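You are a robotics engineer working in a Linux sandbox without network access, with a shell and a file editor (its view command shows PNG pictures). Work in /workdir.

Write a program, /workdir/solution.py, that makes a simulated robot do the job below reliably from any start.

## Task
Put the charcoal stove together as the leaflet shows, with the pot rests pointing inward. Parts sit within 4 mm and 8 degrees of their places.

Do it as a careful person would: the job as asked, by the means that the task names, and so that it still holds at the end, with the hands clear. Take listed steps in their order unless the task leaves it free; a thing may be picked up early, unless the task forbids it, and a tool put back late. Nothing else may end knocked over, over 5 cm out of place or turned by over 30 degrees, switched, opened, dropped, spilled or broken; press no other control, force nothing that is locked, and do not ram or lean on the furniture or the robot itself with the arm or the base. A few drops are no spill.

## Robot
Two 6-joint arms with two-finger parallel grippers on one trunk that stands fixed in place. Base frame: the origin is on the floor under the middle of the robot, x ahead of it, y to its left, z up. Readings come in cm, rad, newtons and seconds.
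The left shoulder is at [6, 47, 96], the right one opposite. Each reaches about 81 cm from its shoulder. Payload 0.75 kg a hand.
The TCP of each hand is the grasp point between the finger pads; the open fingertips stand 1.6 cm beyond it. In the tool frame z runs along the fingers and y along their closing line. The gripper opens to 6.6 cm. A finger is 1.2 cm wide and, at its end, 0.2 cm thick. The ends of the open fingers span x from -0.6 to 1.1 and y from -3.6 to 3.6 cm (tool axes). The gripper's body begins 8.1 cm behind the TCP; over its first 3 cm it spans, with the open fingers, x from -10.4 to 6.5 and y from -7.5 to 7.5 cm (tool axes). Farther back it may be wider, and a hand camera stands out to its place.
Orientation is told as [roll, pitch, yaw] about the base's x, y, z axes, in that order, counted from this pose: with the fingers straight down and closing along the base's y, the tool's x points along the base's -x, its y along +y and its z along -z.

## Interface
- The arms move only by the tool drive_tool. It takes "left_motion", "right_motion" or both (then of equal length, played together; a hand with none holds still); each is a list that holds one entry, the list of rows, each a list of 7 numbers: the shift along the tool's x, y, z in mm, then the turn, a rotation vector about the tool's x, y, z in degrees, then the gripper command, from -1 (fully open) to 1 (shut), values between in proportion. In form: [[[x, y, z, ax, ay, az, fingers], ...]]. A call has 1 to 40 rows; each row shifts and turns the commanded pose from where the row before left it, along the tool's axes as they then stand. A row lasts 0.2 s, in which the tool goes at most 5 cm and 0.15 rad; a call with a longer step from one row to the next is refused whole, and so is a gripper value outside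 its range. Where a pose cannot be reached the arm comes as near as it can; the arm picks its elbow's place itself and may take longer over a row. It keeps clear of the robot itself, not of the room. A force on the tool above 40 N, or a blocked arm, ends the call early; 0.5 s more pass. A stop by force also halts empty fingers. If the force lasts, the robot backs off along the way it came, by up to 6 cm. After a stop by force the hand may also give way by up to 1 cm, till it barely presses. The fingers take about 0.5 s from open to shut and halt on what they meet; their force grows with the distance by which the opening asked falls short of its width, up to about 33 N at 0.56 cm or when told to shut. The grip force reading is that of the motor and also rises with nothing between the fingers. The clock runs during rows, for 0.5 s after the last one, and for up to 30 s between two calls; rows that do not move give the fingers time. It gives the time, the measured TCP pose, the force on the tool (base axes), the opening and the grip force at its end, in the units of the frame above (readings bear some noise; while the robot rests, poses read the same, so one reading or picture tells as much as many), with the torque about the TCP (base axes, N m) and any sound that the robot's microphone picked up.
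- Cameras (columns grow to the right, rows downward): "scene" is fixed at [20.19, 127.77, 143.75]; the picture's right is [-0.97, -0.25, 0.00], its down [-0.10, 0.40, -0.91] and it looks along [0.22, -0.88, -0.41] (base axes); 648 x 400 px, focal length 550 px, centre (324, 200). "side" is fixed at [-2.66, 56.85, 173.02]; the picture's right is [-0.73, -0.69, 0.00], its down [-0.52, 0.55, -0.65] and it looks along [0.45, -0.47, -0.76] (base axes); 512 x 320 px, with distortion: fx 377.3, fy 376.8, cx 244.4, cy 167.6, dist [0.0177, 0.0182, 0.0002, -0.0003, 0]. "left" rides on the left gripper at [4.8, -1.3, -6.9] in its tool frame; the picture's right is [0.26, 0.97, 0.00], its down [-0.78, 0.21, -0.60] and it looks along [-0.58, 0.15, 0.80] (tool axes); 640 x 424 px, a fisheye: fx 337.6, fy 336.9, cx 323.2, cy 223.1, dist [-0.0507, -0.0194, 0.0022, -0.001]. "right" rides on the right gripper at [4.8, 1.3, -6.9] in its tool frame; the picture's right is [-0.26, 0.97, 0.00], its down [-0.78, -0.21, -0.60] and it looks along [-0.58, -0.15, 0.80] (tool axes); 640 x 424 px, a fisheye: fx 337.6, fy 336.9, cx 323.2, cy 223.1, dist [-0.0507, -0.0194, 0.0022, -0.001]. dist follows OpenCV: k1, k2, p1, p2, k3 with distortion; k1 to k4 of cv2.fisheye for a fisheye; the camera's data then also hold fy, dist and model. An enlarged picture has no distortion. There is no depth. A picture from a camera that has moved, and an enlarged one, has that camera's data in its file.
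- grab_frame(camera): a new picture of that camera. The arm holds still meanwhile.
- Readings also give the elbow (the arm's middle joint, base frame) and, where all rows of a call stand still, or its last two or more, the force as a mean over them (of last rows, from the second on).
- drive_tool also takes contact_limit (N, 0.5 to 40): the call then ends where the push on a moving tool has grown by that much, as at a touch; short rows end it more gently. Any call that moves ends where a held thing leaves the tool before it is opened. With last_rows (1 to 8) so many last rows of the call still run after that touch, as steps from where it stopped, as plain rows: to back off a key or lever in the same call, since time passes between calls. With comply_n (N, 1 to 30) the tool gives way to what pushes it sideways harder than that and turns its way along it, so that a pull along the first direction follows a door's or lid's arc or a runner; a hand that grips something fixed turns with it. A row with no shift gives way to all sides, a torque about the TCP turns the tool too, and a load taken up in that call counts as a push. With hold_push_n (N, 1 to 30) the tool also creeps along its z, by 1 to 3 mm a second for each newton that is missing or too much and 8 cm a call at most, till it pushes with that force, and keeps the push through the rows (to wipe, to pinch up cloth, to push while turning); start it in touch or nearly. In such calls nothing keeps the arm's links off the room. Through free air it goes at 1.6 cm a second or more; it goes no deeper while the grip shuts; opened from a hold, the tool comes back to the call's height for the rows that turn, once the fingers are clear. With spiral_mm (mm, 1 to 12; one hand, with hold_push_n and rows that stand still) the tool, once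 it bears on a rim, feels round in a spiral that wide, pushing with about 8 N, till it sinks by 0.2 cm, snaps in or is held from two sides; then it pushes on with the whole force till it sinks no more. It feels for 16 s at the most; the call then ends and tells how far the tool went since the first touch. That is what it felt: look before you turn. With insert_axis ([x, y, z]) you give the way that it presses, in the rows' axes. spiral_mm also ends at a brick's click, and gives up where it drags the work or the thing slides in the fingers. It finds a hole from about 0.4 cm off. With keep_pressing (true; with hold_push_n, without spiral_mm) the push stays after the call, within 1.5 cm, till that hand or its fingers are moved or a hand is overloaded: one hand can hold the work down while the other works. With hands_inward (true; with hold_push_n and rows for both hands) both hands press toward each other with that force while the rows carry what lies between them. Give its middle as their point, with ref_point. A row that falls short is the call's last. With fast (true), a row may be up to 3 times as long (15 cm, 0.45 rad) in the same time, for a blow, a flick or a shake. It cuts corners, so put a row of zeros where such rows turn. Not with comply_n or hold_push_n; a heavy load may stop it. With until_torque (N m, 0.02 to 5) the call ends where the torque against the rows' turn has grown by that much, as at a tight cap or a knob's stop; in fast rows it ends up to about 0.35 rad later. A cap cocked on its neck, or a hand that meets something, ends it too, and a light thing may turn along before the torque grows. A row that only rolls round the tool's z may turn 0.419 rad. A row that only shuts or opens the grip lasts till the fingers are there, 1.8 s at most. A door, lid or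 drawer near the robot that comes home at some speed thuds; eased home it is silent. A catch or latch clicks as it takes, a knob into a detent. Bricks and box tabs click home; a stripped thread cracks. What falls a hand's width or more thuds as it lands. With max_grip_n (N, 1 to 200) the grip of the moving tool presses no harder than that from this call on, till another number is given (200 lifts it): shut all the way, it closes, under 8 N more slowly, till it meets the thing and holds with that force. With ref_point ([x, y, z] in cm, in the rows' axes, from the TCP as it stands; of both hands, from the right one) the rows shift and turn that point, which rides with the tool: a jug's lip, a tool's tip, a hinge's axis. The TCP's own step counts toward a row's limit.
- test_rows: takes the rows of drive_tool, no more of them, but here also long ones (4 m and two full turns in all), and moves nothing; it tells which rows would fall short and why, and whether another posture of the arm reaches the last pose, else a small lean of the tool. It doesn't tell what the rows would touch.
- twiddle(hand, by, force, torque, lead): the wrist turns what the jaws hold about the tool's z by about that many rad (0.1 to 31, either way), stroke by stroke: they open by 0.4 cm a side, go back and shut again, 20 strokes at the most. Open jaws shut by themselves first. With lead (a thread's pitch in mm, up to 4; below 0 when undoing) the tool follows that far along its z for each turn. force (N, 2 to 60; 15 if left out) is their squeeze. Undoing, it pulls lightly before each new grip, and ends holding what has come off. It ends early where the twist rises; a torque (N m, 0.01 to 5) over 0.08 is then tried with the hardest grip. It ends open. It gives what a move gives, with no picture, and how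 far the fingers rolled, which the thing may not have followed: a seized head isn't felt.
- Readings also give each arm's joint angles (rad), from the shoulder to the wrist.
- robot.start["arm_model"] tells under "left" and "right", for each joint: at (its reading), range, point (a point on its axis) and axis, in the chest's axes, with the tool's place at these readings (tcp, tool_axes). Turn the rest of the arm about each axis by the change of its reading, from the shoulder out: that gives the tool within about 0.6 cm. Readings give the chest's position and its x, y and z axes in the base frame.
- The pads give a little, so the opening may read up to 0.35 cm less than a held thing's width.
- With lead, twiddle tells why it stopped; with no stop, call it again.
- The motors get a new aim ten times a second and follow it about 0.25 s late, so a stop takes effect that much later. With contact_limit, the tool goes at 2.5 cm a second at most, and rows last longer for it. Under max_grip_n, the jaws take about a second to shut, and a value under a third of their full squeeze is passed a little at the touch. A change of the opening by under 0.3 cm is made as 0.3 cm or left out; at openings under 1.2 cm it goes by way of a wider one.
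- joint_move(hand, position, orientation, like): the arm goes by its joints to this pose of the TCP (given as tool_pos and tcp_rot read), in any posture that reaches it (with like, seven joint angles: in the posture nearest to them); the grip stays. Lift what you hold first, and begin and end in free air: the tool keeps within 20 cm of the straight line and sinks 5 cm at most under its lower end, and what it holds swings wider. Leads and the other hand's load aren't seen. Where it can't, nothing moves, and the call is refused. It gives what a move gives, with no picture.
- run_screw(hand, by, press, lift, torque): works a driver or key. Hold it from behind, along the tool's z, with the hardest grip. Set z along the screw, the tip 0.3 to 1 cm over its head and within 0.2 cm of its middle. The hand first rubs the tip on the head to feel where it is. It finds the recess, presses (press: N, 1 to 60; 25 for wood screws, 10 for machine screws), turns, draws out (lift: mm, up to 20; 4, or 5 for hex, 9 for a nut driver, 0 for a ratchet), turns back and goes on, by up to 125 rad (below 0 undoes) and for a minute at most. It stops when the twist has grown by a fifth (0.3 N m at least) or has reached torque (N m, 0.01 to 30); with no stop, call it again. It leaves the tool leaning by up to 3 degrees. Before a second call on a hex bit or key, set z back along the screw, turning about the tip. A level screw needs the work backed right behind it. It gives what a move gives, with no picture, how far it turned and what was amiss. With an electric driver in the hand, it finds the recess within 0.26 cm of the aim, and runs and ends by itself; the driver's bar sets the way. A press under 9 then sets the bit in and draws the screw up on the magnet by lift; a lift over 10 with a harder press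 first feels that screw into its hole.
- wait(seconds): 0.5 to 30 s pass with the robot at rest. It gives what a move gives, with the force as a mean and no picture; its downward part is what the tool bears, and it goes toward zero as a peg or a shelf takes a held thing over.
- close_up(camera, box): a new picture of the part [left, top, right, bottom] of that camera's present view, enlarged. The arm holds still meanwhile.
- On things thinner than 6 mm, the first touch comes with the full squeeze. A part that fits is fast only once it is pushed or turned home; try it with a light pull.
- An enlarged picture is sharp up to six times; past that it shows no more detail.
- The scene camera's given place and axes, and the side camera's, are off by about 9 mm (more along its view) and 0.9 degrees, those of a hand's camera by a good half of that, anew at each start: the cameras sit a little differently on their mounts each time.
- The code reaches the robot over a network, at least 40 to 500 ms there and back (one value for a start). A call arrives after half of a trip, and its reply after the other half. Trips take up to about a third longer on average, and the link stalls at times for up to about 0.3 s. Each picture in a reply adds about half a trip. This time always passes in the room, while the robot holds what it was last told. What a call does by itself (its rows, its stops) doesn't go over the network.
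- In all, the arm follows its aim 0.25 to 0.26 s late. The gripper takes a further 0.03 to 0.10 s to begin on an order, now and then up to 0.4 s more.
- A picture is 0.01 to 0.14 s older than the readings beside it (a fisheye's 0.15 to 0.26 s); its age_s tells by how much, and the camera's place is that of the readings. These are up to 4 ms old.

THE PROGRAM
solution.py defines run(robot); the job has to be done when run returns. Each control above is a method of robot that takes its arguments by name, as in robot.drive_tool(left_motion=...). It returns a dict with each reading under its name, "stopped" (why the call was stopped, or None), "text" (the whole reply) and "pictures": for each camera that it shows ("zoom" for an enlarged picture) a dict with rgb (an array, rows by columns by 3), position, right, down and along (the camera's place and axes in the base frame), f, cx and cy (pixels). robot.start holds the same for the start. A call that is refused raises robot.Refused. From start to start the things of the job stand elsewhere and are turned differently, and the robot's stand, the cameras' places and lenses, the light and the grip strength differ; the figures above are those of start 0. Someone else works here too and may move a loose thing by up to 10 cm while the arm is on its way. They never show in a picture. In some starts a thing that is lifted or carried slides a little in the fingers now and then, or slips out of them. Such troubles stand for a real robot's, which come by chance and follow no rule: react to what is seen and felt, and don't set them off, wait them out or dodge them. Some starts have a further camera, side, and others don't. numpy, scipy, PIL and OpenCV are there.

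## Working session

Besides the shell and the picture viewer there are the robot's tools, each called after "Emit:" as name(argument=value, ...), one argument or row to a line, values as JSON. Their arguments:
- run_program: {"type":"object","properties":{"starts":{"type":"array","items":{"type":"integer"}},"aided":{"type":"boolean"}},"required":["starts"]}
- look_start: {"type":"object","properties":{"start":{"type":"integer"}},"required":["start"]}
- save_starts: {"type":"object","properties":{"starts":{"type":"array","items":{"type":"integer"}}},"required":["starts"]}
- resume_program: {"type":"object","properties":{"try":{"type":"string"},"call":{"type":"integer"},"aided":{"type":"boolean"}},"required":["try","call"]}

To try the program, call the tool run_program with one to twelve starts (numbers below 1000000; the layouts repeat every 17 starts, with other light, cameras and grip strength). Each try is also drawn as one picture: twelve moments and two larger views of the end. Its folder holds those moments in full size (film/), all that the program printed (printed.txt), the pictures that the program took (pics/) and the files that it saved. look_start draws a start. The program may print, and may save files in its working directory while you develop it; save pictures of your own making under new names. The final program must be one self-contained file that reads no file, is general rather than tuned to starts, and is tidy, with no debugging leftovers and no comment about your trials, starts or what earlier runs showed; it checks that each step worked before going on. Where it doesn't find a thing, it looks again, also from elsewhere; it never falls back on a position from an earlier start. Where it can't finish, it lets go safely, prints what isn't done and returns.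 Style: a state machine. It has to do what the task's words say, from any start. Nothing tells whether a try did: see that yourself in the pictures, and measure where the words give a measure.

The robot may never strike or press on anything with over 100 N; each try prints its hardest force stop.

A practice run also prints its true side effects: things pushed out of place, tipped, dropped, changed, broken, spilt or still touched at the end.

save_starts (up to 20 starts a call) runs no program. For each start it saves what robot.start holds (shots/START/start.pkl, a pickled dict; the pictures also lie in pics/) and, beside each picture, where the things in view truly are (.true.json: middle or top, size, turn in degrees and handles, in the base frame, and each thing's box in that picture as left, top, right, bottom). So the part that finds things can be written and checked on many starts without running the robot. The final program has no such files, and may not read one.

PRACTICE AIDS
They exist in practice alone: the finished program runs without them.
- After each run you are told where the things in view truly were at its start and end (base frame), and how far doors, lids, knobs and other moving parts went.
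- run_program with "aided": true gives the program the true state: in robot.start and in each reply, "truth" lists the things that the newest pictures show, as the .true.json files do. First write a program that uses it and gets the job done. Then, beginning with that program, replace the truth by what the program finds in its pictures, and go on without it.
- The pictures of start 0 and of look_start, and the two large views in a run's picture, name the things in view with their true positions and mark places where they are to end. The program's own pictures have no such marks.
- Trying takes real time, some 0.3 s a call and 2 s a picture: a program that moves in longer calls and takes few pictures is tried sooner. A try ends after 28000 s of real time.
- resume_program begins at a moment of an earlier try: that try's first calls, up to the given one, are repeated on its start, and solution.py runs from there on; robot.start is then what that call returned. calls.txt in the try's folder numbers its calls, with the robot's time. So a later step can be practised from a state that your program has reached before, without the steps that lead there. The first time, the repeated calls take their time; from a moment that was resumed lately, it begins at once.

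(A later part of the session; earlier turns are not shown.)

```bash
cd /workdir && cat src/50_kinds.py src/65_hunt.py
```

```text
# ---------------------------------------------------------------- how the parts are held, and where they go

CELL, FIELD_MARGIN = 0.2, 1.6


def pinches(point, closing, approach, width, beyond, tilts, blindness=lambda camera: 0.0, weakness=0.0):
    """Grasps of a point with the fingertips some way beyond it, tilted about the closing line.

    Each is the tool's pose, the width held, the cost of a carry by it and the further cost of fitting the thing
    by it, which depends on the side that the camera is on.
    """
    grasps = []
    for tilt, side in itertools.product(tilts, (1, -1)):
        z = Rotation.from_rotvec(rad(tilt) * closing).apply(approach)
        camera = np.cross(side * closing, z)
        tool = pose(np.c_[camera, side * closing, z], point) @ shift(-0.35, 0, beyond - 1.6)
        grasps.append((tool, width, weakness, blindness(camera)))
    return grasps


def unfit(camera):
    """For grasps that only serve to set a fallen thing right."""
    return np.inf


class Kind:
    """What is known beforehand of one kind of thing.

    seats are its places in the body's frame, and play tells how it can lie there. way holds the poses, counted from
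    a seat, by which it gets there: some from which the seat shows, the last one in free air and the one where it is
    let go. It is lined up to within tolerance, and left alone once it sits within margin. focus is where to look at
    it, and ups are the directions in it that can point up on the bench.
    """

    def __init__(self, name, colour, shape, trim=None, weight=0.0, grasps=(), seats=(), way=(), twins=(0,),
                 lookalikes=(), tolerance=0.1, margin=0.38, regrasp_cost=7.0, focus=None, play=None, ups=(Z,)):
        self.name, self.colour, self.weight = name, colour, weight
        self.shape = union(shape, trim) if trim else shape
        self.skin, self.skin_normals = shape.surface(160)
        self.points = self.shape.surface(250)[0]
        corners = self.shape.triangles.reshape(-1, 3)
        self.low, self.high = corners.min(0), corners.max(0)
        self.middle = (self.low + self.high) / 2
        volumes = np.linalg.det(self.shape.triangles)
        self.centre = volumes @ self.shape.triangles.sum(1) / 4 / volumes.sum()
        self.radius = norm(corners - self.middle, axis=1).max()
        grasps = [grasp for grasp in grasps if self.admits(*grasp[:2])]
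        self.grasps, self.widths, self.weakness, self.blindness = (np.array([g[k] for g in grasps]) for k in range(4))
        self.seats, self.way, self.twins = list(seats), np.array(way), turn("z", np.array(twins))
        self.lookalikes, self.tolerance, self.margin, self.regrasp_cost = lookalikes, tolerance, margin, regrasp_cost
        self.focus, self.play = self.middle if focus is None else np.array(focus), play
        turns = [pose(Rotation.align_vectors([Z], [up])[0].as_matrix()) for up in ups]
        self.lies = np.array([shift(*-apply(T, self.middle)[:2], -apply(T, corners)[:, 2].min()) @ T for T in turns])

    def cloud(self):
        return self.shape.surface(int(1000 * self.radius ** 2))[0]

    def creases(self):
        """Points spread along the sharp edges: their places, the edges' directions and the normals of both faces."""
        a, b, n1, n2 = self.shape.edges[self.shape.sharp].transpose(1, 0, 2)
        ends = np.cumsum(norm(b - a, axis=1))
        marks = (np.arange(110) + 0.5) * ends[-1] / 110
        i = np.searchsorted(ends, marks)
        return b[i] - unit(b - a)[i] * (ends[i] - marks)[:, None], unit(b - a)[i], n1[i], n2[i]

    def field(self):
        empty = np.ones(((self.high - self.low + 2 * FIELD_MARGIN) / CELL).astype(int) + 1, bool)
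        empty[tuple(np.rint((self.cloud - self.low + FIELD_MARGIN) / CELL).astype(int).T)] = False
        return ndimage.distance_transform_edt(empty, return_distances=False, return_indices=True).astype(np.int16)

    def distance(self, points):
        """How far points, given in the thing's frame, are from its surface."""
        cells = (points - self.low + FIELD_MARGIN) / CELL
        i, j, k = np.clip(np.rint(cells).astype(int), 0, np.array(self.field.shape[1:]) - 1).T
        return CELL * norm(cells - self.field[:, i, j, k].T, axis=-1)

    def admits(self, tool, width):
        """Whether the open hand gets round the thing without touching it."""
        balls = hand_balls(round(width + 1.7, 1))
        return (self.distance(apply(tool, balls[:, :3])) - balls[:, 3]).min() > 0.15


def lining_wall(offset):
    """A frame on a lining's top edge, some degrees off its middle, with x across the wall and z up along it."""
    return turn("z", offset) @ shift(9.42, 0, 7.58) @ turn("y", 20.6)


def brim_grasps():
    """Shallow grasps of the part of a lining that stands out of the body."""
    return [grasp for offset in range(-30, 31, 10) for wall in [lining_wall(offset)]
            for grasp in pinches(apply(wall, -0.45 * Z), wall[:3, 0], -wall[:3, 2], 1.62, 0.45, range(-60, 61, 20),
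                                 weakness=6 + (offset / 7) ** 2)]


def lining_grasps():
    """Held near an end, a lining swings down in the fingers if it is kept upright for long."""
    def blindness(camera):
        return 60 * max(camera[2] - 0.4, 0) ** 2 + 12 * (camera[2] < -0.85)

    grasps = brim_grasps()
    for offset in (0, -5, 5, -18, 18, -25, 25, -41, 41, -50, 50):
        wall = lining_wall(offset)
        across, along, up = wall[:3, :3].T
        weakness = (offset / 20) ** 2
        grasps += pinches(apply(wall, -0.9 * Z), across, -up, 1.62, 0.6, range(-75, 76, 15),
                          blindness if abs(offset) < 30 else unfit, weakness)
        grasps += pinches(apply(wall, -7.1 * Z), across, up, 1.75, 0.6, range(-60, 61, 30), unfit, weakness)
        if abs(offset) == 50:
            grasps += pinches(apply(wall, -3.8 * Z), across, -np.sign(offset) * along, 1.68, 0.6, range(-60, 61, 15),
                              unfit, weakness)
    return grasps


def pan_grasps():
    """The pan is carried by a side wall, since it swings down in a pinch of its round knob."""
    return [grasp for x, y in itertools.product((-4.4, 1), (-3.72, 3.72))
            for grasp in pinches((x, y, 1.6), Y, -Z, 0.27, 0.55, range(-40, 31, 10),
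                                 lambda camera: 3.0 * (camera[0] > 0))]


def shutter_grasps():
    grasps = pinches((0, 0, 6.7), Y, -Z, 2.2, 0.55, range(-40, 41, 10), lambda camera: 3.0 * (camera[2] > 0.01))
    for side in (1, -1):
        grasps += pinches((0, 0, 6.45), Y, -Z, 2.2, 0.1, side * np.array([50, 60, 75, 90, 110, 130]),
                          lambda camera: 3.0 * (camera[2] > 0.01), 0.5)
        for z in (1.4, 4):
            grasps += pinches((0, 4 * side, z), X, -side * Y, 0.3, 0.55, range(-60, 61, 30), unfit, 2)
        grasps += pinches((0, 2 * side, 0.7), X, Z, 0.3, 0.55, range(-60, 61, 30), unfit, 2)
    return grasps


def down_the_peg(eye):
    """Whether a pot rest's arm hides its peg from a place, so that a picture doesn't tell how it is pitched."""
    return (abs(eye - (-3, 0, 16)) < (4.7, 2.5, 8)).all()


def rest_grasps():
    """The camera sees the socket only from outside the peg."""
    def blindness(x, camera):
        end_on = down_the_peg(np.array([x + camera @ (4.45, 0, -8), 0, 14]))
        return (8.0 if camera[0] < 0 else 2.0 * end_on) + 100 * max(camera[2] - 0.3, 0) ** 2

    grasps = []
    for x in (-0.7, -2.4):
        grasps += pinches((x, 0, 5.85), Y, -Z, 1.2, 0.5, range(-40, 51, 10), functools.partial(blindness, x), -x / 2)
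    for point, width in (((-1.5, 0, 5.72), 1.2), ((-4.5, 0, 5.72), 1.2), ((0, 0, 3), 0.98)):
        grasps += pinches(point, Y, -Z, width, 0.05, range(120, 320, 15), unfit, 1)
    for side, (tilts, beyond) in itertools.product((1, -1), (((-15, 0, 15), 0.25), ((-60, -45, -30, 30, 45, 60), 0))):
        grasps += pinches((-4.2, 0, 5.72), Z, side * Y, 1.36, beyond, tilts, unfit, 1)
        grasps += pinches((0, 0, 2.6), X, side * Y, 0.98, beyond, tilts, unfit, 2)
    return grasps


def handle_grasps():
    """The grasps of the handle at +y."""
    grasps = []
    for lean in (0, 15, 30, 45):
        bar = turn("x", -lean)
        grasps += pinches((-1.0, 13.62, 11.3), bar[:3, 1], -bar[:3, 2], 0.6, 1.0, range(-45, 31, 15),
                          weakness=(lean / 60) ** 2)
    return grasps


BODY = Kind("body", GREY, body_shape(), weight=12.0, grasps=handle_grasps(), lookalikes=turn("z", range(60, 360, 60)))
PAN = Kind("ash pan", GREY, *pan_shapes(), weight=1.5, tolerance=0.2, lookalikes=turn("z", [180]), grasps=pan_grasps(),
           focus=(-8, 0, 2), seats=[shift(-5.6, 0, 2.2)], play=doubt(0.3, 0.15, 0.05, 0.5, 0.5, 2),
           way=[shift(-16.5, 0, 2.4), shift(-15.2, 0, 0.55), shift(-4.9, 0, 0.2)])
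KNOB = Kind("ash pan's knob", WOOD, pan_shapes()[1],
            grasps=pinches((-9.3, 0, 1.27), Y, -Z, 2.2, 0.5, range(-60, 1, 10), lambda camera: 5.0 * (camera[0] > 0)))
SHUTTER = Kind("shutter", RED, union(*shutter_shapes()), weight=0.7, tolerance=0.06, twins=(0, 180), regrasp_cost=15,
               grasps=shutter_grasps(), focus=(0, 0, 5), ups=[(1, 0, 0.1), (-1, 0, 0.1)], seats=[shift(-12.54, 0, 2.2)],
               play=doubt(0.08, 0.15, 0.3, 1, 2.5, 1.5), way=[shift(-1.5, 0, 7), shift(z=4.3), shift(z=0.3)])
GRATE = Kind("grate", GREY, grate_shape(), weight=2.5, twins=(0, 180), lookalikes=turn("z", range(15, 180, 15)),
             grasps=pinches((0, 0, 1.8), X, -Z, 1.0, 0.6, range(-40, 41, 10))
             + pinches((0, 0, 1.8), Y, -Z, 3.14, 0.6, range(-40, 41, 10), weakness=1),
             seats=[shift(z=8.05)], play=doubt(0.2, 0.2, 0.05, 0.6, 0.6, 4), way=[shift(z=9), shift(z=1.2), shift()])
LINING = Kind("lining", RED, lining_shape(), weight=3.0, tolerance=0.15, margin=0.3, grasps=lining_grasps(),
              seats=[turn("z", a) @ shift(z=8.61) for a in (60, 180, 300)],
              play=carried(shift(6.6), doubt(0.3, 0.2, 0.06, 0.6, 0.6, 3)),
              way=[shift(1.8, 0, 10), shift(1.8, 0, 8.3), shift(z=0.8)], focus=(7, 0, 7), ups=[Z, (-0.94, 0, 0.34)])
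BRIM = Kind("lining's brim", RED, lining_shape(), grasps=brim_grasps(), way=[shift(0.35, 0, 1.5), shift(0.05, 0, 0.05)])
REST = Kind("pot rest", GREY, rest_shape(), weight=0.7, regrasp_cost=15, grasps=rest_grasps(), focus=(-1, 0, 5.5),
            seats=[turn("z", a) @ shift(11.26, 0, 11.55) for a in (0, 120, 240)], play=doubt(0.05, 0.05, 0.3, 2, 2, 4),
            way=[shift(-4, 0, 7), shift(-1, 1.3, 6), shift(0, -1.3, 5.2), shift(z=3.5), shift(z=0.3)],
            ups=[X + Z, -X, Y, -Y])
SHUTTER_STAND = Kind("shutter's stand", WOOD, shutter_stand_shape())
REST_STAND = Kind("pot rests' stand", WOOD, rest_stand_shape())


class Rack(Kind):
    """A stand with the parts that come in it."""

    def __init__(self, stand, part, places):
        super().__init__(stand.name, part.colour, union(*(part.shape.at(T) for T in places)), stand.shape)
        self.stand, self.part, self.places, self.twins = stand, part, places, part.twins
        self.lookalikes = [shift(2 * part.middle[0]) @ turn("z", 180)]


RACKS = [Rack(SHUTTER_STAND, SHUTTER, [shift(z=1.2)]),
         Rack(REST_STAND, REST, [shift(0.08, y, 1.17) @ turn("y", -3) for y in (-6, 0, 6)])]
LAID_OUT = [BODY, LINING, LINING, LINING, GRATE, PAN, *RACKS]
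LEAFLET = [PAN, SHUTTER, GRATE, LINING, REST]
FROM_ABOVE = [GRATE, LINING, REST]
LOCKED_BY = {PAN: SHUTTER, GRATE: LINING, LINING: REST}


# ---------------------------------------------------------------- finding a part that may lie anyhow

class Sight:
    """What one picture tells about poses of a lost thing. The sides of steel parts mirror the bench."""

    def __init__(self, world, hand, view, thing):
        self.view, self.kind, self.back = view, thing.kind, inv(hand.camera.pose)
        self.screens = world.screens(hand, thing)
        unlike = [other for other in world.known() if other.kind.colour != thing.kind.colour]
        mask, blind = world.unexplained(hand, view, thing.kind, self.screens, world.screens(hand, thing, *unlike))
        mirrored = view.dark_wood() & (thing.kind.colour == GREY)
        self.stain, self.side_stain = (cv2.GaussianBlur(np.select([mask, blind, mirrored], values, -0.6), (0, 0), 2)
                                       for values in ([1.0, 0, -0.3], [0.6 if mirrored.any() else 1.0, 0, 0.6]))
        self.depth, explained = np.full(mask.shape, 999, np.float32), np.zeros_like(view.edge_maps[0])
        for other in world.known(thing):
            points = apply(self.back @ other.pose, other.kind.cloud)
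            column, row = np.clip(np.rint(view.project(points)).astype(int), 0, view.size - 1).T
            np.minimum.at(self.depth, (row, column), norm(points, axis=1).astype(np.float32))
            trace = Trace(view, other.kind.shape, self.back @ other.pose, self.screens, 2000)
            explained[(trace.layers, *trace.pixels.astype(int).T[::-1] // 2)] = 1
        explained = ndimage.maximum_filter(explained, (3, 9, 9), mode=("wrap", "nearest", "nearest"))
        self.edges = (sum(view.edge_maps) - 0.3) * (1 - 0.9 * explained)
        self.depth = np.where(view.covered, 0, cv2.erode(self.depth, np.ones((3, 3))))

    def spot(self, points):
        """The pixels of points before the camera, and whether they are in sight."""
        pixels = self.view.project(points)
        return pixels, norm(points, axis=-1) < self.view.read(self.depth, pixels) + 1.0

    def chance(self, places):
        """How likely the thing is to be near each place."""
        pixels, shown = self.spot(apply(self.back, places))
        return np.interp(self.view.read(self.stain, pixels) * shown, (-0.6, -0.3, 0, 0.5), (0.02, 0.08, 0.15, 1))

    def evidence(self, poses):
        """How much of the thing's colour and edges is where each of the poses would have them."""
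        kind, view, poses = self.kind, self.view, (self.back @ poses).astype(np.float32)
        turned = lambda vectors: vectors.astype(np.float32) @ poses[:, :3, :3].swapaxes(1, 2)
        points, normals = turned(kind.skin[::2]) + poses[:, None, :3, 3], turned(kind.skin_normals[::2])
        pixels, shown = self.spot(points)
        colour = np.where(normals @ self.back[:3, 2] > 0.6, view.read(self.stain, pixels),
                          view.read(self.side_stain, pixels)) * shown * np.maximum(-dot(normals, unit(points)), 0)
        points, along, n1, n2 = map(turned, kind.creases)
        points += poses[:, None, :3, 3]
        pixels, shown = self.spot(points)
        run = view.project(points + 0.1 * along) - pixels
        column, row = np.moveaxis(np.clip(pixels + 0.5, 0, view.size - 1).astype(int) // 2, -1, 0)
        faces = (dot(n1, points) < 0).astype(int) + (dot(n2, points) < 0)
        length = np.array([0, 1, 0.5])[faces] * shown * np.sqrt(1.001 - dot(along, unit(points)) ** 2)
        return 4 * (colour.mean(1) + (self.edges[layer_of(run[..., ::-1] * (1, -1)), row, column] * length).mean(1))

    def match(self, T):
        return best_match(self.view, self.kind.shape, self.back @ T, upright_doubt(self.kind, T, 0.3, 4), self.screens)


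class Hunt:
    """Lets a lost thing fall onto the known ones in thought, and breeds the poses that fit the pictures best.

    There are two maps of heights to fall on: one leaves out what overhangs the bench above a ceiling.
    """
    CORNER, STEP, TRIALS = np.array([10, -84]), 0.3, 8000
    PROMISING, LIKELY = 2.6, 3.6  # worths of a find

    def __init__(self, world, thing, sights, point, reach):
        """The thing is expected within about reach of the point."""
        self.kind, self.sights, self.point, self.reach = thing.kind, sights, point, reach
        self.random = np.random.default_rng(len(sights))
        self.heights = np.full((2, 300, 560), world.bench.pose[2, 3])
        self.ceiling, self.niches = world.bench.pose[2, 3] + 7, world.niches(thing)
        for other in world.known(thing):
            points = apply(other.pose, other.kind.cloud)
            np.maximum.at(self.heights, self.cells(points, points), points[:, 2])
        self.heights[1] = self.heights.max(0)

    def cells(self, points, centres):
        cells = ((points[..., :2] - self.CORNER) / self.STEP).astype(int).clip(0, np.array(self.heights.shape[1:]) - 1)
        return (centres[..., 2] > self.ceiling).astype(int), cells[..., 0], cells[..., 1]

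    def landed(self, turns, centres):
        """The poses in which the thing, turned so and with its centre over these places, just touches."""
        poses = np.tile(np.eye(4), (len(turns), 1, 1))
        poses[:, :3, :3], poses[:, :3, 3] = turns, centres - turns @ self.kind.centre
        points = ball_middles(poses, np.r_[self.kind.creases[0][::2], self.kind.points[::6]])
        poses[:, 2, 3] += (self.heights[self.cells(points, centres[:, None])] - points[..., 2]).max(1)
        return poses

    def centres(self, poses):
        return poses[:, :3, :3] @ self.kind.centre + poses[:, :3, 3]

    def evidence(self, poses):
        """What the pictures tell of poses, less how far out they are; a flat thing seldom lands on its back."""
        capsized = (poses[:, 2, 2] < 0) & (len(self.kind.lies) == 1)
        return (np.mean([sight.evidence(poses) for sight in self.sights], axis=0) - 1.5 * capsized
                - 0.3 * self.remoteness(self.centres(poses)))

    def remoteness(self, places):
        return (norm((places - self.point)[..., :2], axis=-1) / self.reach) ** 2

    def scattered(self):
        """Resting poses, most of them where the pictures show the thing's colour."""
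        spots = np.moveaxis(np.indices(self.heights.shape)[1:], 0, -1) * self.STEP + self.CORNER
        places = np.concatenate([spots, self.heights[..., None]], axis=-1)[:, ::2, ::2]
        chance = np.max([np.prod([sight.chance(places + z * Z) for sight in self.sights], axis=0)
                         for z in (0.6, 2, 4, 6)], axis=0)
        chance = ndimage.gaussian_filter(chance, np.array([0, 0.5, 0.5]) * self.kind.radius)
        chance = (chance * np.exp(-self.remoteness(places)) / (0.15 + self.remoteness(places))).ravel()
        centres = self.random.choice(places.reshape(-1, 3), self.TRIALS, p=chance / chance.sum())
        poses = self.landed(Rotation.from_quat(self.random.normal(size=(self.TRIALS, 4))).as_matrix(), centres)
        return self.climb(poses, lambda poses: -self.centres(poses)[:, 2], np.geomspace(0.5, 0.1, 35), 0)

    def climb(self, poses, worth, angles, stride):
        """Shakes the poses, and keeps each change that adds to the worth."""
        best = worth(poses)
        for angle in angles:
            turns, steps = angle * self.random.normal(size=(2, len(poses), 3)) * self.random.random((2, len(poses), 3))
            shaken = self.landed(Rotation.from_rotvec(turns).as_matrix() @ poses[:, :3, :3],
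                                 self.centres(poses) + stride * steps)
            value = worth(shaken)
            poses, best = np.where((value > best)[:, None, None], shaken, poses), np.maximum(value, best)
        return poses

    def best_distinct(self, poses, count):
        """The best poses, no two alike and not too many at one place."""
        value, marks, kept = self.evidence(poses), ball_middles(poses, self.kind.points[::25]), []
        centres = self.centres(poses)
        while len(kept) < count and np.isfinite(value.max()):
            kept.append(value.argmax())
            near = norm(centres - centres[kept[-1]], axis=1) < 7
            value[near] -= np.where(norm(marks[near] - marks[kept[-1]], axis=2).max(1) > 1.3, 1.2 / count, np.inf)
        return poses[kept]

    def judge(self, T):
        """The merit in each picture of the thing near a pose, and the pose that the pictures agree on."""
        for _ in range(2):
            matches = [sight.match(T) for sight in self.sights]
            total, pull = inv(upright_doubt(self.kind, T, 0.5, 10)), np.zeros(6)
            for sight, match in zip(self.sights, matches):
                if match.score > 0.5:
                    weight = inv(inv(match.information + np.eye(6)) + upright_doubt(self.kind, T, 0.25, 1))
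                    total, pull = total + weight, pull + weight @ to_step(inv(sight.back @ T) @ match.pose)
            T = T @ to_pose(np.linalg.solve(total, pull))
        return np.array([match.worth * min(1, match.length / (45 * self.kind.radius)) for match in matches]), T

    def finds(self):
        """The worth, the merits and the pose of the best find at each place, the best first."""
        poses = self.scattered()
        flips = Rotation.from_rotvec(np.pi * np.linalg.eigh(np.cov(self.kind.points.T))[1].T).as_matrix()
        for count, angle, rounds in ((600, 0.3, 20), (150, 0.2, 50), (40, 0.15, 80), (14, 0.1, 120)):
            poses = self.best_distinct(poses, count)
            flipped = [self.landed(poses[:8, :3, :3] @ flip, self.centres(poses[:8])) for flip in flips]
            poses = self.climb(np.concatenate([poses, *flipped]), self.evidence,
                               np.geomspace(angle, angle / 2, rounds), 3.5)
        poses = self.best_distinct(np.array([*poses, *self.niches]), 7)
        found = sorted(((evidence + 4 * merits.mean(), merits, T) for evidence, (merits, T)
                        in zip(self.evidence(poses), map(self.judge, poses))), key=first, reverse=True)
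        centres = self.centres(np.array([T for _, _, T in found]))
        return [find for k, find in enumerate(found) if (norm(centres[:k] - centres[k], axis=1) > 7).all()]
```

```bash
cd /workdir && cat src/30_vision.py src/20_shapes.py; head -70 runs/045_start91/calls.txt | cut -c1-150; ls dev
```

```text
# ---------------------------------------------------------------- pictures

WOOD, GREY, RED = range(3)
DIRECTIONS = 8
CHANCE = 0.3  # the score of edges that are laid anywhere


def clearance(mask):
    """How far each pixel is from the mask."""
    return cv2.distanceTransform((~mask).astype(np.uint8), cv2.DIST_L2, 5).clip(0, 1000)


def layer_of(normals):
    """The layer of an edge map that holds edges with these normals."""
    return np.rint(np.arctan2(normals[..., 1], normals[..., 0]) * DIRECTIONS / np.pi).astype(int) % DIRECTIONS


def bell(offsets, widths):
    return np.exp(-0.5 * (offsets / widths[:, None]) ** 2)


class View:
    """A fisheye picture of a hand's camera."""

    def __init__(self, picture, wood=None):
        self.rgb = picture["rgb"]
        self.size = np.array(self.rgb.shape[1::-1])
        self.focal = np.array([picture["f"], picture["fy"]])
        self.centre = np.array([picture["cx"], picture["cy"]]) - 0.5
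        self.lens = np.r_[picture["dist"][::-1], 1]
        axes = np.c_[picture["right"], picture["down"], picture["along"]]
        self.pose = pose(Rotation.from_matrix(axes).as_matrix(), picture["position"])
        self.tone = cv2.GaussianBlur(self.rgb.astype(np.float32) + 20, (0, 0), 0.7)
        rows, columns = np.indices(self.rgb.shape[:2])
        self.covered = np.hypot(columns - self.centre[0], rows - self.centre[1]) > 0.94 * self.focal[0]
        self.covered[:3] = self.covered[-3:] = self.covered[:, :3] = self.covered[:, -3:] = True
        smooth = cv2.GaussianBlur(np.log(self.rgb.astype(np.float32) + 6), (0, 0), 1.2)
        self.chroma = smooth[..., ::2] - smooth[..., 1:2]
        self.wood = wood

    def commonest_chroma(self, points):
        pixels = self.project(points)
        sample = self.read(self.chroma, pixels[~self.read(self.covered, pixels)])
        alike = norm(sample[:, None] - sample, axis=2) < 0.06
        warm = sample @ (1, -1) >= np.percentile(sample @ (1, -1), 55)
        return np.median(sample[alike[np.argmax(alike.sum(1) * warm)]], axis=0)

    def colours(self):
        red, blue = (self.chroma - self.wood).transpose(2, 0, 1)
        return np.select([red > 0.19, blue - red > 0.24], [RED, GREY], WOOD)

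    def colour_gaps(self):
        return [clearance(self.colours == colour) for colour in (WOOD, GREY, RED)]

    def dark_wood(self):
        wood, light = (self.colours == WOOD) & ~self.covered, self.tone.mean(2)
        total, area = (ndimage.uniform_filter(image * wood, 81) for image in (light, 1.0))
        return wood & (light * area < 0.75 * total)

    def edge_maps(self):
        """How near an edge of each direction is, at half size: a coarse map and a fine one."""
        tone = cv2.GaussianBlur(np.log(self.tone), (0, 0), 0.9)
        gx, gy = cv2.Sobel(tone, -1, 1, 0) / 8, cv2.Sobel(tone, -1, 0, 1) / 8
        power, angle = cv2.cartToPolar(dot(gx, gx) - dot(gy, gy), 2 * dot(gx, gy))
        strength = power / (power + 0.05 ** 2)
        layers = []
        for k in range(DIRECTIONS):
            off = abs((angle * (DIRECTIONS / 2 / np.pi) - k + DIRECTIONS / 2) % DIRECTIONS - DIRECTIONS / 2)
            layers.append(cv2.resize(strength * np.clip(1.5 - off, 0, 1), None, fx=0.5, fy=0.5,
                                     interpolation=cv2.INTER_AREA))
        coarse = np.array([cv2.GaussianBlur(cv2.dilate(a, np.ones((5, 5))), (0, 0), 2) for a in layers])
        fine = np.array([cv2.GaussianBlur(a, (0, 0), 1) for a in layers])
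        return coarse - coarse.mean(0) / 2, fine - fine.mean(0) / 2

    def project(self, points):
        radius = np.maximum(np.hypot(points[..., :1], points[..., 1:2]), 1e-9)
        angle = np.minimum(np.arctan2(radius, points[..., 2:]), 1.4)
        return points[..., :2] * (angle * np.polyval(self.lens, angle ** 2) / radius) * self.focal + self.centre

    def rays(self, pixels):
        flat = (pixels - self.centre) / self.focal
        angles = np.linspace(0, 1.4, 200)
        angle = np.interp(norm(flat, axis=-1, keepdims=True), angles * np.polyval(self.lens, angles ** 2), angles)
        return np.concatenate([unit(flat) * np.sin(angle), np.cos(angle)], axis=-1)

    def read(self, image, pixels):
        spot = np.clip(np.rint(pixels).astype(int), 0, self.size - 1)
        return image[spot[..., 1], spot[..., 0]]

    def shadow(self, triangles, margin):
        """The pixels that these triangles cover."""
        triangles = triangles[(np.linalg.det(triangles) < 0) & (unit(triangles)[..., 2].max(1, initial=0) > 0.3)]
        steps = np.linspace(0, 1, 8, endpoint=False)[:, None]
        loops = triangles[:, :, None] * (1 - steps) + np.roll(triangles, -1, 1)[:, :, None] * steps
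        mask = np.zeros(self.covered.shape, np.uint8)
        for loop in np.rint(self.project(loops.reshape(-1, 24, 3))).astype(np.int32):
            cv2.fillPoly(mask, [loop], 1)
        return cv2.dilate(mask, np.ones((2 * margin + 1,) * 2, np.uint8)) > 0

    def cover(self, triangles, margin):
        self.covered |= self.shadow(triangles, margin)

    def shows(self, points, screens):
        seen = ~self.read(self.covered, self.project(points))
        seen[seen] = ~hidden(points[seen], screens)
        return seen

    def flow(self, T, points):
        """The pixels of a thing's points, and how they move with a small step of the thing."""
        seen = apply(T, points)
        pixels = self.project(seen)
        slope = np.stack([(self.project(seen + 1e-4 * T[:3, i]) - pixels) / 1e-4 for i in range(3)], axis=-1)
        return pixels, np.concatenate([slope, np.cross(points[:, None], slope)], axis=-1)


class Trace:
    """The points on a shape's edges that a view shows when the shape has the pose T before the camera."""

    def __init__(self, view, shape, T, screens, count):
        eye = inv(T)[:3, 3]
        a, b, n1, n2 = shape.edges.transpose(1, 0, 2)
        facing = dot(n1, eye - a) > 0
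        outline = facing != (dot(n2, eye - a) > 0)
        length = norm(view.project(apply(T, a)) - view.project(apply(T, b)), axis=1)
        ends = np.cumsum(length * (outline | shape.sharp & facing))
        self.spacing = max(3.0, ends[-1] / count)
        marks = np.arange(self.spacing / 2, ends[-1], self.spacing)
        i = np.searchsorted(ends, marks)
        share = (ends[i] - marks) / length[i]
        seen = view.shows(apply(T, b[i] + (a - b)[i] * share[:, None]), np.r_[apply(T, shape.triangles), screens])
        i = i[seen]
        self.view, self.points = view, shape.on_edges(i, share[seen], outline[i], eye)
        self.length = len(i) * self.spacing
        self.pixels, self.flow = view.flow(T, self.points)
        self.normals = unit(dot(self.flow[..., :3], (b - a)[i, None]))[:, ::-1] * (1, -1)
        self.layers = layer_of(self.normals)
        self.across = dot(self.flow.transpose(0, 2, 1), self.normals[:, None])
        self.weights = np.where(outline[i], 1.0, 0.5)
        self.vagueness = (0.012 + 0.4 * shape.rounding[i] * ~outline[i]) * norm(self.across[:, :3], axis=1)

    def support(self, steps, edge_map):
        """How well the points lie on edges after each of these steps."""
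        moved = (steps.astype(np.float32) @ self.flow.reshape(-1, 6).T.astype(np.float32)).reshape(len(steps), -1, 2)
        spot = ((moved + self.pixels.astype(np.float32) + 0.5) / 2).astype(np.int32)
        found = edge_map[self.layers, spot[..., 1].clip(0, edge_map.shape[1] - 1),
                         spot[..., 0].clip(0, edge_map.shape[2] - 1)]
        return found @ self.weights / self.weights.sum()

    def crossings(self, reach):
        """The offsets and strengths of the picture's edges across each point."""
        offsets = np.arange(-reach - 1, reach + 1.01, 0.5)
        lines = self.pixels[:, None] + self.normals[:, None] * offsets[:, None]
        tangents = self.normals[:, None, ::-1] * (-1, 1)
        profile = np.mean([cv2.remap(self.view.tone, (lines + k * tangents).astype(np.float32), None,
                                     cv2.INTER_CUBIC, borderMode=cv2.BORDER_REPLICATE) for k in range(-2, 3)], 0)
        change = profile[:, 2:] - profile[:, :-2]
        slope, contrast = norm(change, axis=2), norm(change / np.maximum(profile[:, 1:-1], 20), axis=2)[:, 1:-1]
        before, here, after = slope[:, :-2], slope[:, 1:-1], slope[:, 2:]
        exact = offsets[2:-2] + np.clip((before - after) / np.minimum(before - 2 * here + after, -1e-9), -1, 1) / 4
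        strength = (here > before) * (here >= after) * (contrast > 0.02) * contrast ** 2 / (contrast ** 2 + 0.045 ** 2)
        best = np.argsort(-strength, axis=1)[:, :5]
        return np.take_along_axis(exact, best, 1), np.take_along_axis(strength, best, 1)


class Match:
    """A shape's pose before the camera, drawn onto the picture's edges from a pose near it."""

    def __init__(self, view, shape, start, guess, spread, screens, reaches=(7, 4, 3)):
        self.pose, self.score, self.length, self.surprise = start, 0.0, 0.0, 0.0
        belief = inv(spread)
        for reach in reaches:
            trace = Trace(view, shape, self.pose, screens, 900 if reach == reaches[-1] else 400)
            if len(trace.points) < 8:
                return
            offsets, strengths = trace.crossings(reach)
            J, step, back = trace.across, np.zeros(6), to_step(inv(self.pose) @ guess)
            for width in np.hypot(np.geomspace(reach / 2, max(reach / 5, 0.75), 6)[:, None], trace.vagueness):
                pull = strengths * bell(offsets - (J @ step)[:, None], width)
                total = pull.sum(1)
                weight = min(1.0, trace.spacing / 20) / (total + 0.25) / width ** 2
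                information = J.T @ (J * (weight * total)[:, None])
                gradient = J.T @ (weight * (pull * offsets).sum(1))
                step = np.linalg.solve(information + belief, gradient + belief @ back)
            self.pose = self.pose @ to_pose(step)
        agreement = (strengths * bell(offsets - (J @ step)[:, None], np.hypot(1.25, trace.vagueness))).max(1)
        self.score = agreement @ trace.weights / trace.weights.sum()
        self.length, self.middle = trace.length, trace.points.mean(0)
        self.information, self.gradient = information, gradient - information @ step
        self.surprise = (step - back) @ belief @ (step - back)

    @property
    def worth(self):
        return self.score - 0.003 * self.surprise

    def worth_beside(self, other):
        """The worth, with the edges that show in another match and not in this one counted as met by chance."""
        return min(self.worth, CHANCE + (self.worth - CHANCE) * (self.length + 1) / (0.95 * other.length + 1))


def likely_poses(view, shape, guess, spread, screens, count):
    """Scatters poses about a guess, breeds those that lie best on edges, and gives the best distinct ones."""
    trace = Trace(view, shape, guess, screens, 300)
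    if len(trace.points) < 8:
        return []
    random = np.random.default_rng(0)
    metric = trace.across.T @ trace.across / len(trace.points)
    doubt = np.sqrt(np.trace(metric @ spread))
    if doubt < 1.5:
        return []
    belief = inv(2 * spread)
    coarse, fine = view.edge_maps
    steps = random.normal(size=(int(np.clip(15 * doubt ** 2, 300, 5000)), 6)) @ np.linalg.cholesky(2 * spread).T
    for edge_map, scatter in ((coarse, 3.0), (coarse, 1.5), (fine, 0.7), (fine, None)):
        worth = trace.support(steps, edge_map) - 0.004 * dot(steps @ belief, steps)
        ranked, parents = steps[np.argsort(-worth)[:400]], []
        while len(ranked) and len(parents) < (16 if scatter else count):
            parents.append(ranked[0])
            apart = ranked - ranked[0]
            ranked = ranked[dot(apart @ metric, apart) > 9]
        steps = np.array(parents)
        if scatter:
            noise = random.normal(size=(len(steps), 40, 6)) @ np.linalg.cholesky(inv(belief + metric / scatter ** 2)).T
            steps = np.r_[steps, (steps[:, None] + noise).reshape(-1, 6)]
    return [guess @ to_pose(step) for step in steps]


def best_match(view, shape, guess, spread, screens, count=3):
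    matches = [Match(view, shape, start, guess, spread, screens)
               for start in [guess] + likely_poses(view, shape, guess, spread, screens, count)]
    return max(matches, key=lambda match: match.worth_beside(matches[0]))


# ---------------------------------------------------------------- the stove's parts (cm)

def body_shape():
    """The origin is on the bench under the axis; the mouth faces -x."""
    shell = lathe([(10.21, 1.8), (10.21, 2.2), (10.17, 2.2), (8.05, 8.69), (10.06, 14.28), (10.32, 14.5),
                   (10.32, 14.61), (10.25, 14.72), (10.1, 14.79), (10.0, 14.45), (7.79, 8.61), (5.97, 8.61),
                   (6.07, 8.05), (5.02, 8.05), (5.02, 1.8)]).smoothed(lambda x, y, z: z > 14)
    pieces = [shell.without_edges(lambda x, y, z: (z < 7) & ((np.hypot(x, y) < 6) | (x < 0) & (abs(y) < 5))),
              box((-12.27, -8), 4.42, (5.88, 6.17), 0.04), box((-13.1, -8), 5.18, (1.8, 2.2), 0.04),
              box(6, 6, (1.8, 2.1)).without_edges()]
    cheek = [box((-12.27, -8), (4.15, 4.42), (2.2, 5.88)).without_edges(),
             box((-13.1, -12.8), (4.2, 5.18), (2.2, 6.17), 0.06),
             box((-12.8, -12.27), (4.92, 5.18), (2.2, 6.17), 0.06),
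             box((-12.27, -12.01), (4.2, 5.18), (2.2, 6.17), 0.06)]
    leg = np.array([(2.93, 9.23, 12.35), (2.93, 12.53, 11.48), (2.52, 13.21, 11.35), (1.94, 13.58, 11.28)])
    side = union(*cheek, bent_rod(np.r_[leg, leg[::-1] * (-1, 1, 1)], 0.29))
    socket = loft([[(11.26 + x * half, y * half, z) for x, y in ((-1, -1), (1, -1), (1, 1), (-1, 1))]
                   for half, z in ((0.83, 11.33), (0.83, 14.68), (0.74, 14.68), (0.54, 14.29))])
    rib = loft([[(6.86, y, 8.61), (8.67, y, 13.69), (9.88, y, 14.62), (7.74, y, 8.61)] for y in (-0.19, 0.19)])
    third = union(socket, rib, spindle([(0.7, 0), (0.7, 1.8)], 12).at(shift(8.07)))
    return union(*pieces, side, side.mirrored(), *(third.at(turn("z", a)) for a in (0, 120, 240)))


def pan_shapes():
    """The tray and its knob, which faces -x."""
    def outline(inset, z):
        half = [(-6.18 + inset, 3.85 - inset), (5.86 - 0.4 * inset, 3.85 - inset), (6.8 - inset, 3.27 - 0.4 * inset)]
        return [(x, -y, z) for x, y in half] + [(x, y, z) for x, y in half[::-1]]
    floor = loft([outline(0, 0), outline(0, 0.25)]).without_edges(lambda x, y, z: z > 0)
    walls = loft([outline(0, 0.25), outline(0, 2.38), outline(0.27, 2.38), outline(0.27, 0.29)])
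    knob = spindle([(0.8, -10.4), (1.1, -10.1), (1.1, -8.2), (0.89, -8.0), (0.4, -8.0), (0.4, -6.18)])
    return union(floor, walls), knob.at(shift(z=1.27) @ turn("y", 90))


def shutter_shapes():
    """The plate, across x, and its knob."""
    outline = [(0.6, 2.2), (0.6, 0.3), (0.9, 0), (4.39, 0), (4.7, 0.47), (4.7, 2.2)]
    leg = loft([[(x, y, z) for y, z in outline] for x in (-0.15, 0.15)]).without_edges(lambda x, y, z: z > 2)
    plate = box(0.15, 4.7, (2.2, 5.61), 0.03).without_edges(lambda x, y, z: z < 3)
    notch = box(0.15, 0.6, (2.15, 5), 0.03).without_edges(lambda x, y, z: z > 3)
    return union(plate, notch, leg, leg.mirrored()), box(0.69, 1.08, (5.64, 7.4), 0.17)


def grate_shape():
    """The bars and the lug run along y."""
    bars = [box((x - 0.37, x + 0.37), np.sqrt(5.3 ** 2 - x * x), (0, 0.65), 0.06)
            .without_edges(lambda x, y, z: abs(y) > 1) for x in 1.72 * np.arange(-2, 3)]
    ring = lathe([(5.0, 0), (5.8, 0), (5.8, 0.65), (5.0, 0.65)], steps=32)
    return union(ring, box(0.49, 1.6, (0.65, 2.46), 0.11), *bars)


def lining_shape():
    """The origin is on the cone's axis; the lining lies about +x."""
    return lathe([(5.68, 0), (7.58, 0), (10.25, 7.39), (10.05, 7.6), (8.63, 7.59)], 113.5, 16)


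def rest_shape():
    """The origin is the peg's tip; the arm points along -x."""
    return union(box(0.49, 0.49, (0, 5.04), 0.09).without_edges(lambda x, y, z: z > 5),
                 box((-5.6, 0.49), 0.6, (5.04, 6.4), 0.1).without_edges(lambda x, y, z: (x > 0) & (z < 5.1)))


def shutter_stand_shape():
    return union(box(2.2, 6, (0, 1.15), 0.05), box((0.22, 1.19), 4, (1.15, 2.95), 0.05),
                 box((-1.19, -0.22), 4, (1.15, 2.95), 0.05))


def rest_stand_shape():
    return union(box(2.4, 10, (0, 1.15), 0.05), box(1.4, 8, (1.15, 4.05), 0.05))


@functools.cache
def fingers_shape(opening):
    """Both fingers in the tool's frame."""
    blade = loft([[(x0, y0, z), (x1, y0, z), (x1, y1, z), (x0, y1, z)] for x0, x1, y0, y1, z in FINGER_SECTIONS])
    finger = blade.without_edges(lambda x, y, z: z < -3.5).at(shift(y=opening / 2))
    return union(finger, finger.mirrored())


FINGER_SECTIONS = [(-0.14, 0.85, 0, 0.13, 1.6), (-1.09, 1.38, 0.26, 1.35, -1.1), (-2.04, 1.91, 0.51, 2.52, -3.8),
                   (-2.4, 2.75, 0.5, 2.52, -4.8), (-2.5, 2.88, 0.5, 2.52, -5.3), (-2.5, 2.7, 0.5, 2.52, -5.9),
                   (-2.5, 2.0, 0.5, 2.52, -8.1)]


@functools.cache
def hand_balls(opening):
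    """Balls that fill out the hand: the middle of each in the tool's frame, and its radius."""
    sections, balls = np.array(FINGER_SECTIONS[::-1]), []
    for z in (1.5, 0.9, 0.1, -0.9, -2.1, -3.6, -5.2, -7):
        x0, x1, y0, y1 = (np.interp(z, sections[:, 4], sections[:, k]) for k in range(4))
        r = (y1 - y0) / 2
        balls += [(x, side * (opening / 2 + y0 + r), z, 1.2 * r) for x in (x0 + r, x1 - r) for side in (1, -1)]
    rail = [(x, y, -9.7, 2.1) for x in (-1.4, 1.4) for y in (-6, -3, 0, 3, 6)]
    cameras = [(x, y, z, r) for x, z, r in ((4.9, -8.4, 2.0), (-5, -12, 2.6), (-8.2, -12.2, 2.8)) for y in (-1.3, 1.3)]
    return np.array(balls + rail + cameras + [(0, 0, -14, 4), (0, 0, -20, 4.5)])
1 3.8 s drive_tool
2 3.9 s grab_frame
3 4.2 s grab_frame
4 7.0 s grab_frame
5 7.3 s grab_frame
6 13.2 s drive_tool
7 13.2 s grab_frame
8 15.9 s grab_frame
9 21.7 s drive_tool
10 21.8 s grab_frame
11 23.0 s grab_frame
12 26.1 s drive_tool
13 26.1 s grab_frame
14 27.0 s grab_frame
15 30.4 s drive_tool
16 35.1 s drive_tool
17 35.1 s grab_frame
18 40.1 s drive_tool
19 40.2 s grab_frame
20 43.8 s drive_tool
21 43.9 s grab_frame
22 47.6 s drive_tool
23 47.6 s grab_frame
24 51.9 s drive_tool
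25 52.0 s grab_frame
26 55.5 s drive_tool
27 55.6 s grab_frame
28 58.6 s drive_tool
29 58.7 s grab_frame
30 63.0 s drive_tool
31 66.3 s drive_tool
32 66.3 s grab_frame
33 70.2 s drive_tool
34 74.0 s drive_tool
35 74.1 s grab_frame
36 78.6 s drive_tool
37 82.4 s drive_tool
38 82.5 s grab_frame
39 86.2 s drive_tool
40 86.3 s grab_frame
41 91.1 s drive_tool
42 91.2 s grab_frame
43 94.8 s drive_tool
44 94.9 s grab_frame
45 97.8 s drive_tool
46 97.9 s grab_frame
47 103.5 s drive_tool
48 107.7 s drive_tool
49 107.8 s grab_frame
50 112.7 s drive_tool
51 116.7 s drive_tool
52 116.8 s grab_frame
53 120.0 s drive_tool
54 120.1 s grab_frame
55 125.0 s drive_tool
56 128.3 s drive_tool
57 128.3 s grab_frame
58 132.4 s drive_tool
59 136.2 s drive_tool
60 136.3 s grab_frame
61 139.9 s drive_tool
62 139.9 s grab_frame
63 143.6 s drive_tool
64 143.7 s grab_frame
65 148.1 s drive_tool
66 148.2 s grab_frame
67 153.2 s drive_tool
68 153.2 s grab_frame
69 156.4 s drive_tool
70 156.5 s grab_frame
a_bias.py
a_err.py
a_err2.py
a_find.py
a_seat.py
a_stiff.py
a_vis.py
a_vis2.py
b_body.py
b_pan.py
b_parts.py
b_rest.py
b_shut.py
body1.pkl
build.sh
bundle.py
closeups.py
cmp.py
d.sh
d_hunt.py
d_mask.py
d_set.py
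drops.pkl
ed.py
ends.py
ends.txt
err.pkl
f_body.py
f_body3.py
f_finger.py
f_parts.py
fingers.pkl
g_hold.py
g_joint.py
g_moved.py
g_phantom.py
g_play.py
g_self.py
geom_old.py
h_lib.py
hunts.pkl
judge.py
kin0.py
l_rel.py
lib.py
m_edge.py
m_ortho.py
mfit.py
mont.py
mount4.pkl
mv.py
p_brim.py
p_drop.py
p_foot.py
p_plan.py
p_st.py
p_top.py
pp.py
py
r_drift.py
r_free.py
r_lin.py
r_off.py
r_pitch.py
r_pivot.py
r_replay.py
r_show.py
r_side.py
r_stat.py
r_zoom.py
s.sh
show.py
slides.py
t.py
v1.py
v2.py
v3.py
v4.py
v5.py
wrap.py
x_body.py
x_close.py
x_collect.py
x_drop.py
x_few.py
x_fine.py
x_inward.py
x_lenient.py
x_pan.py
x_refit.py
x_rest.py
x_slip.py
```

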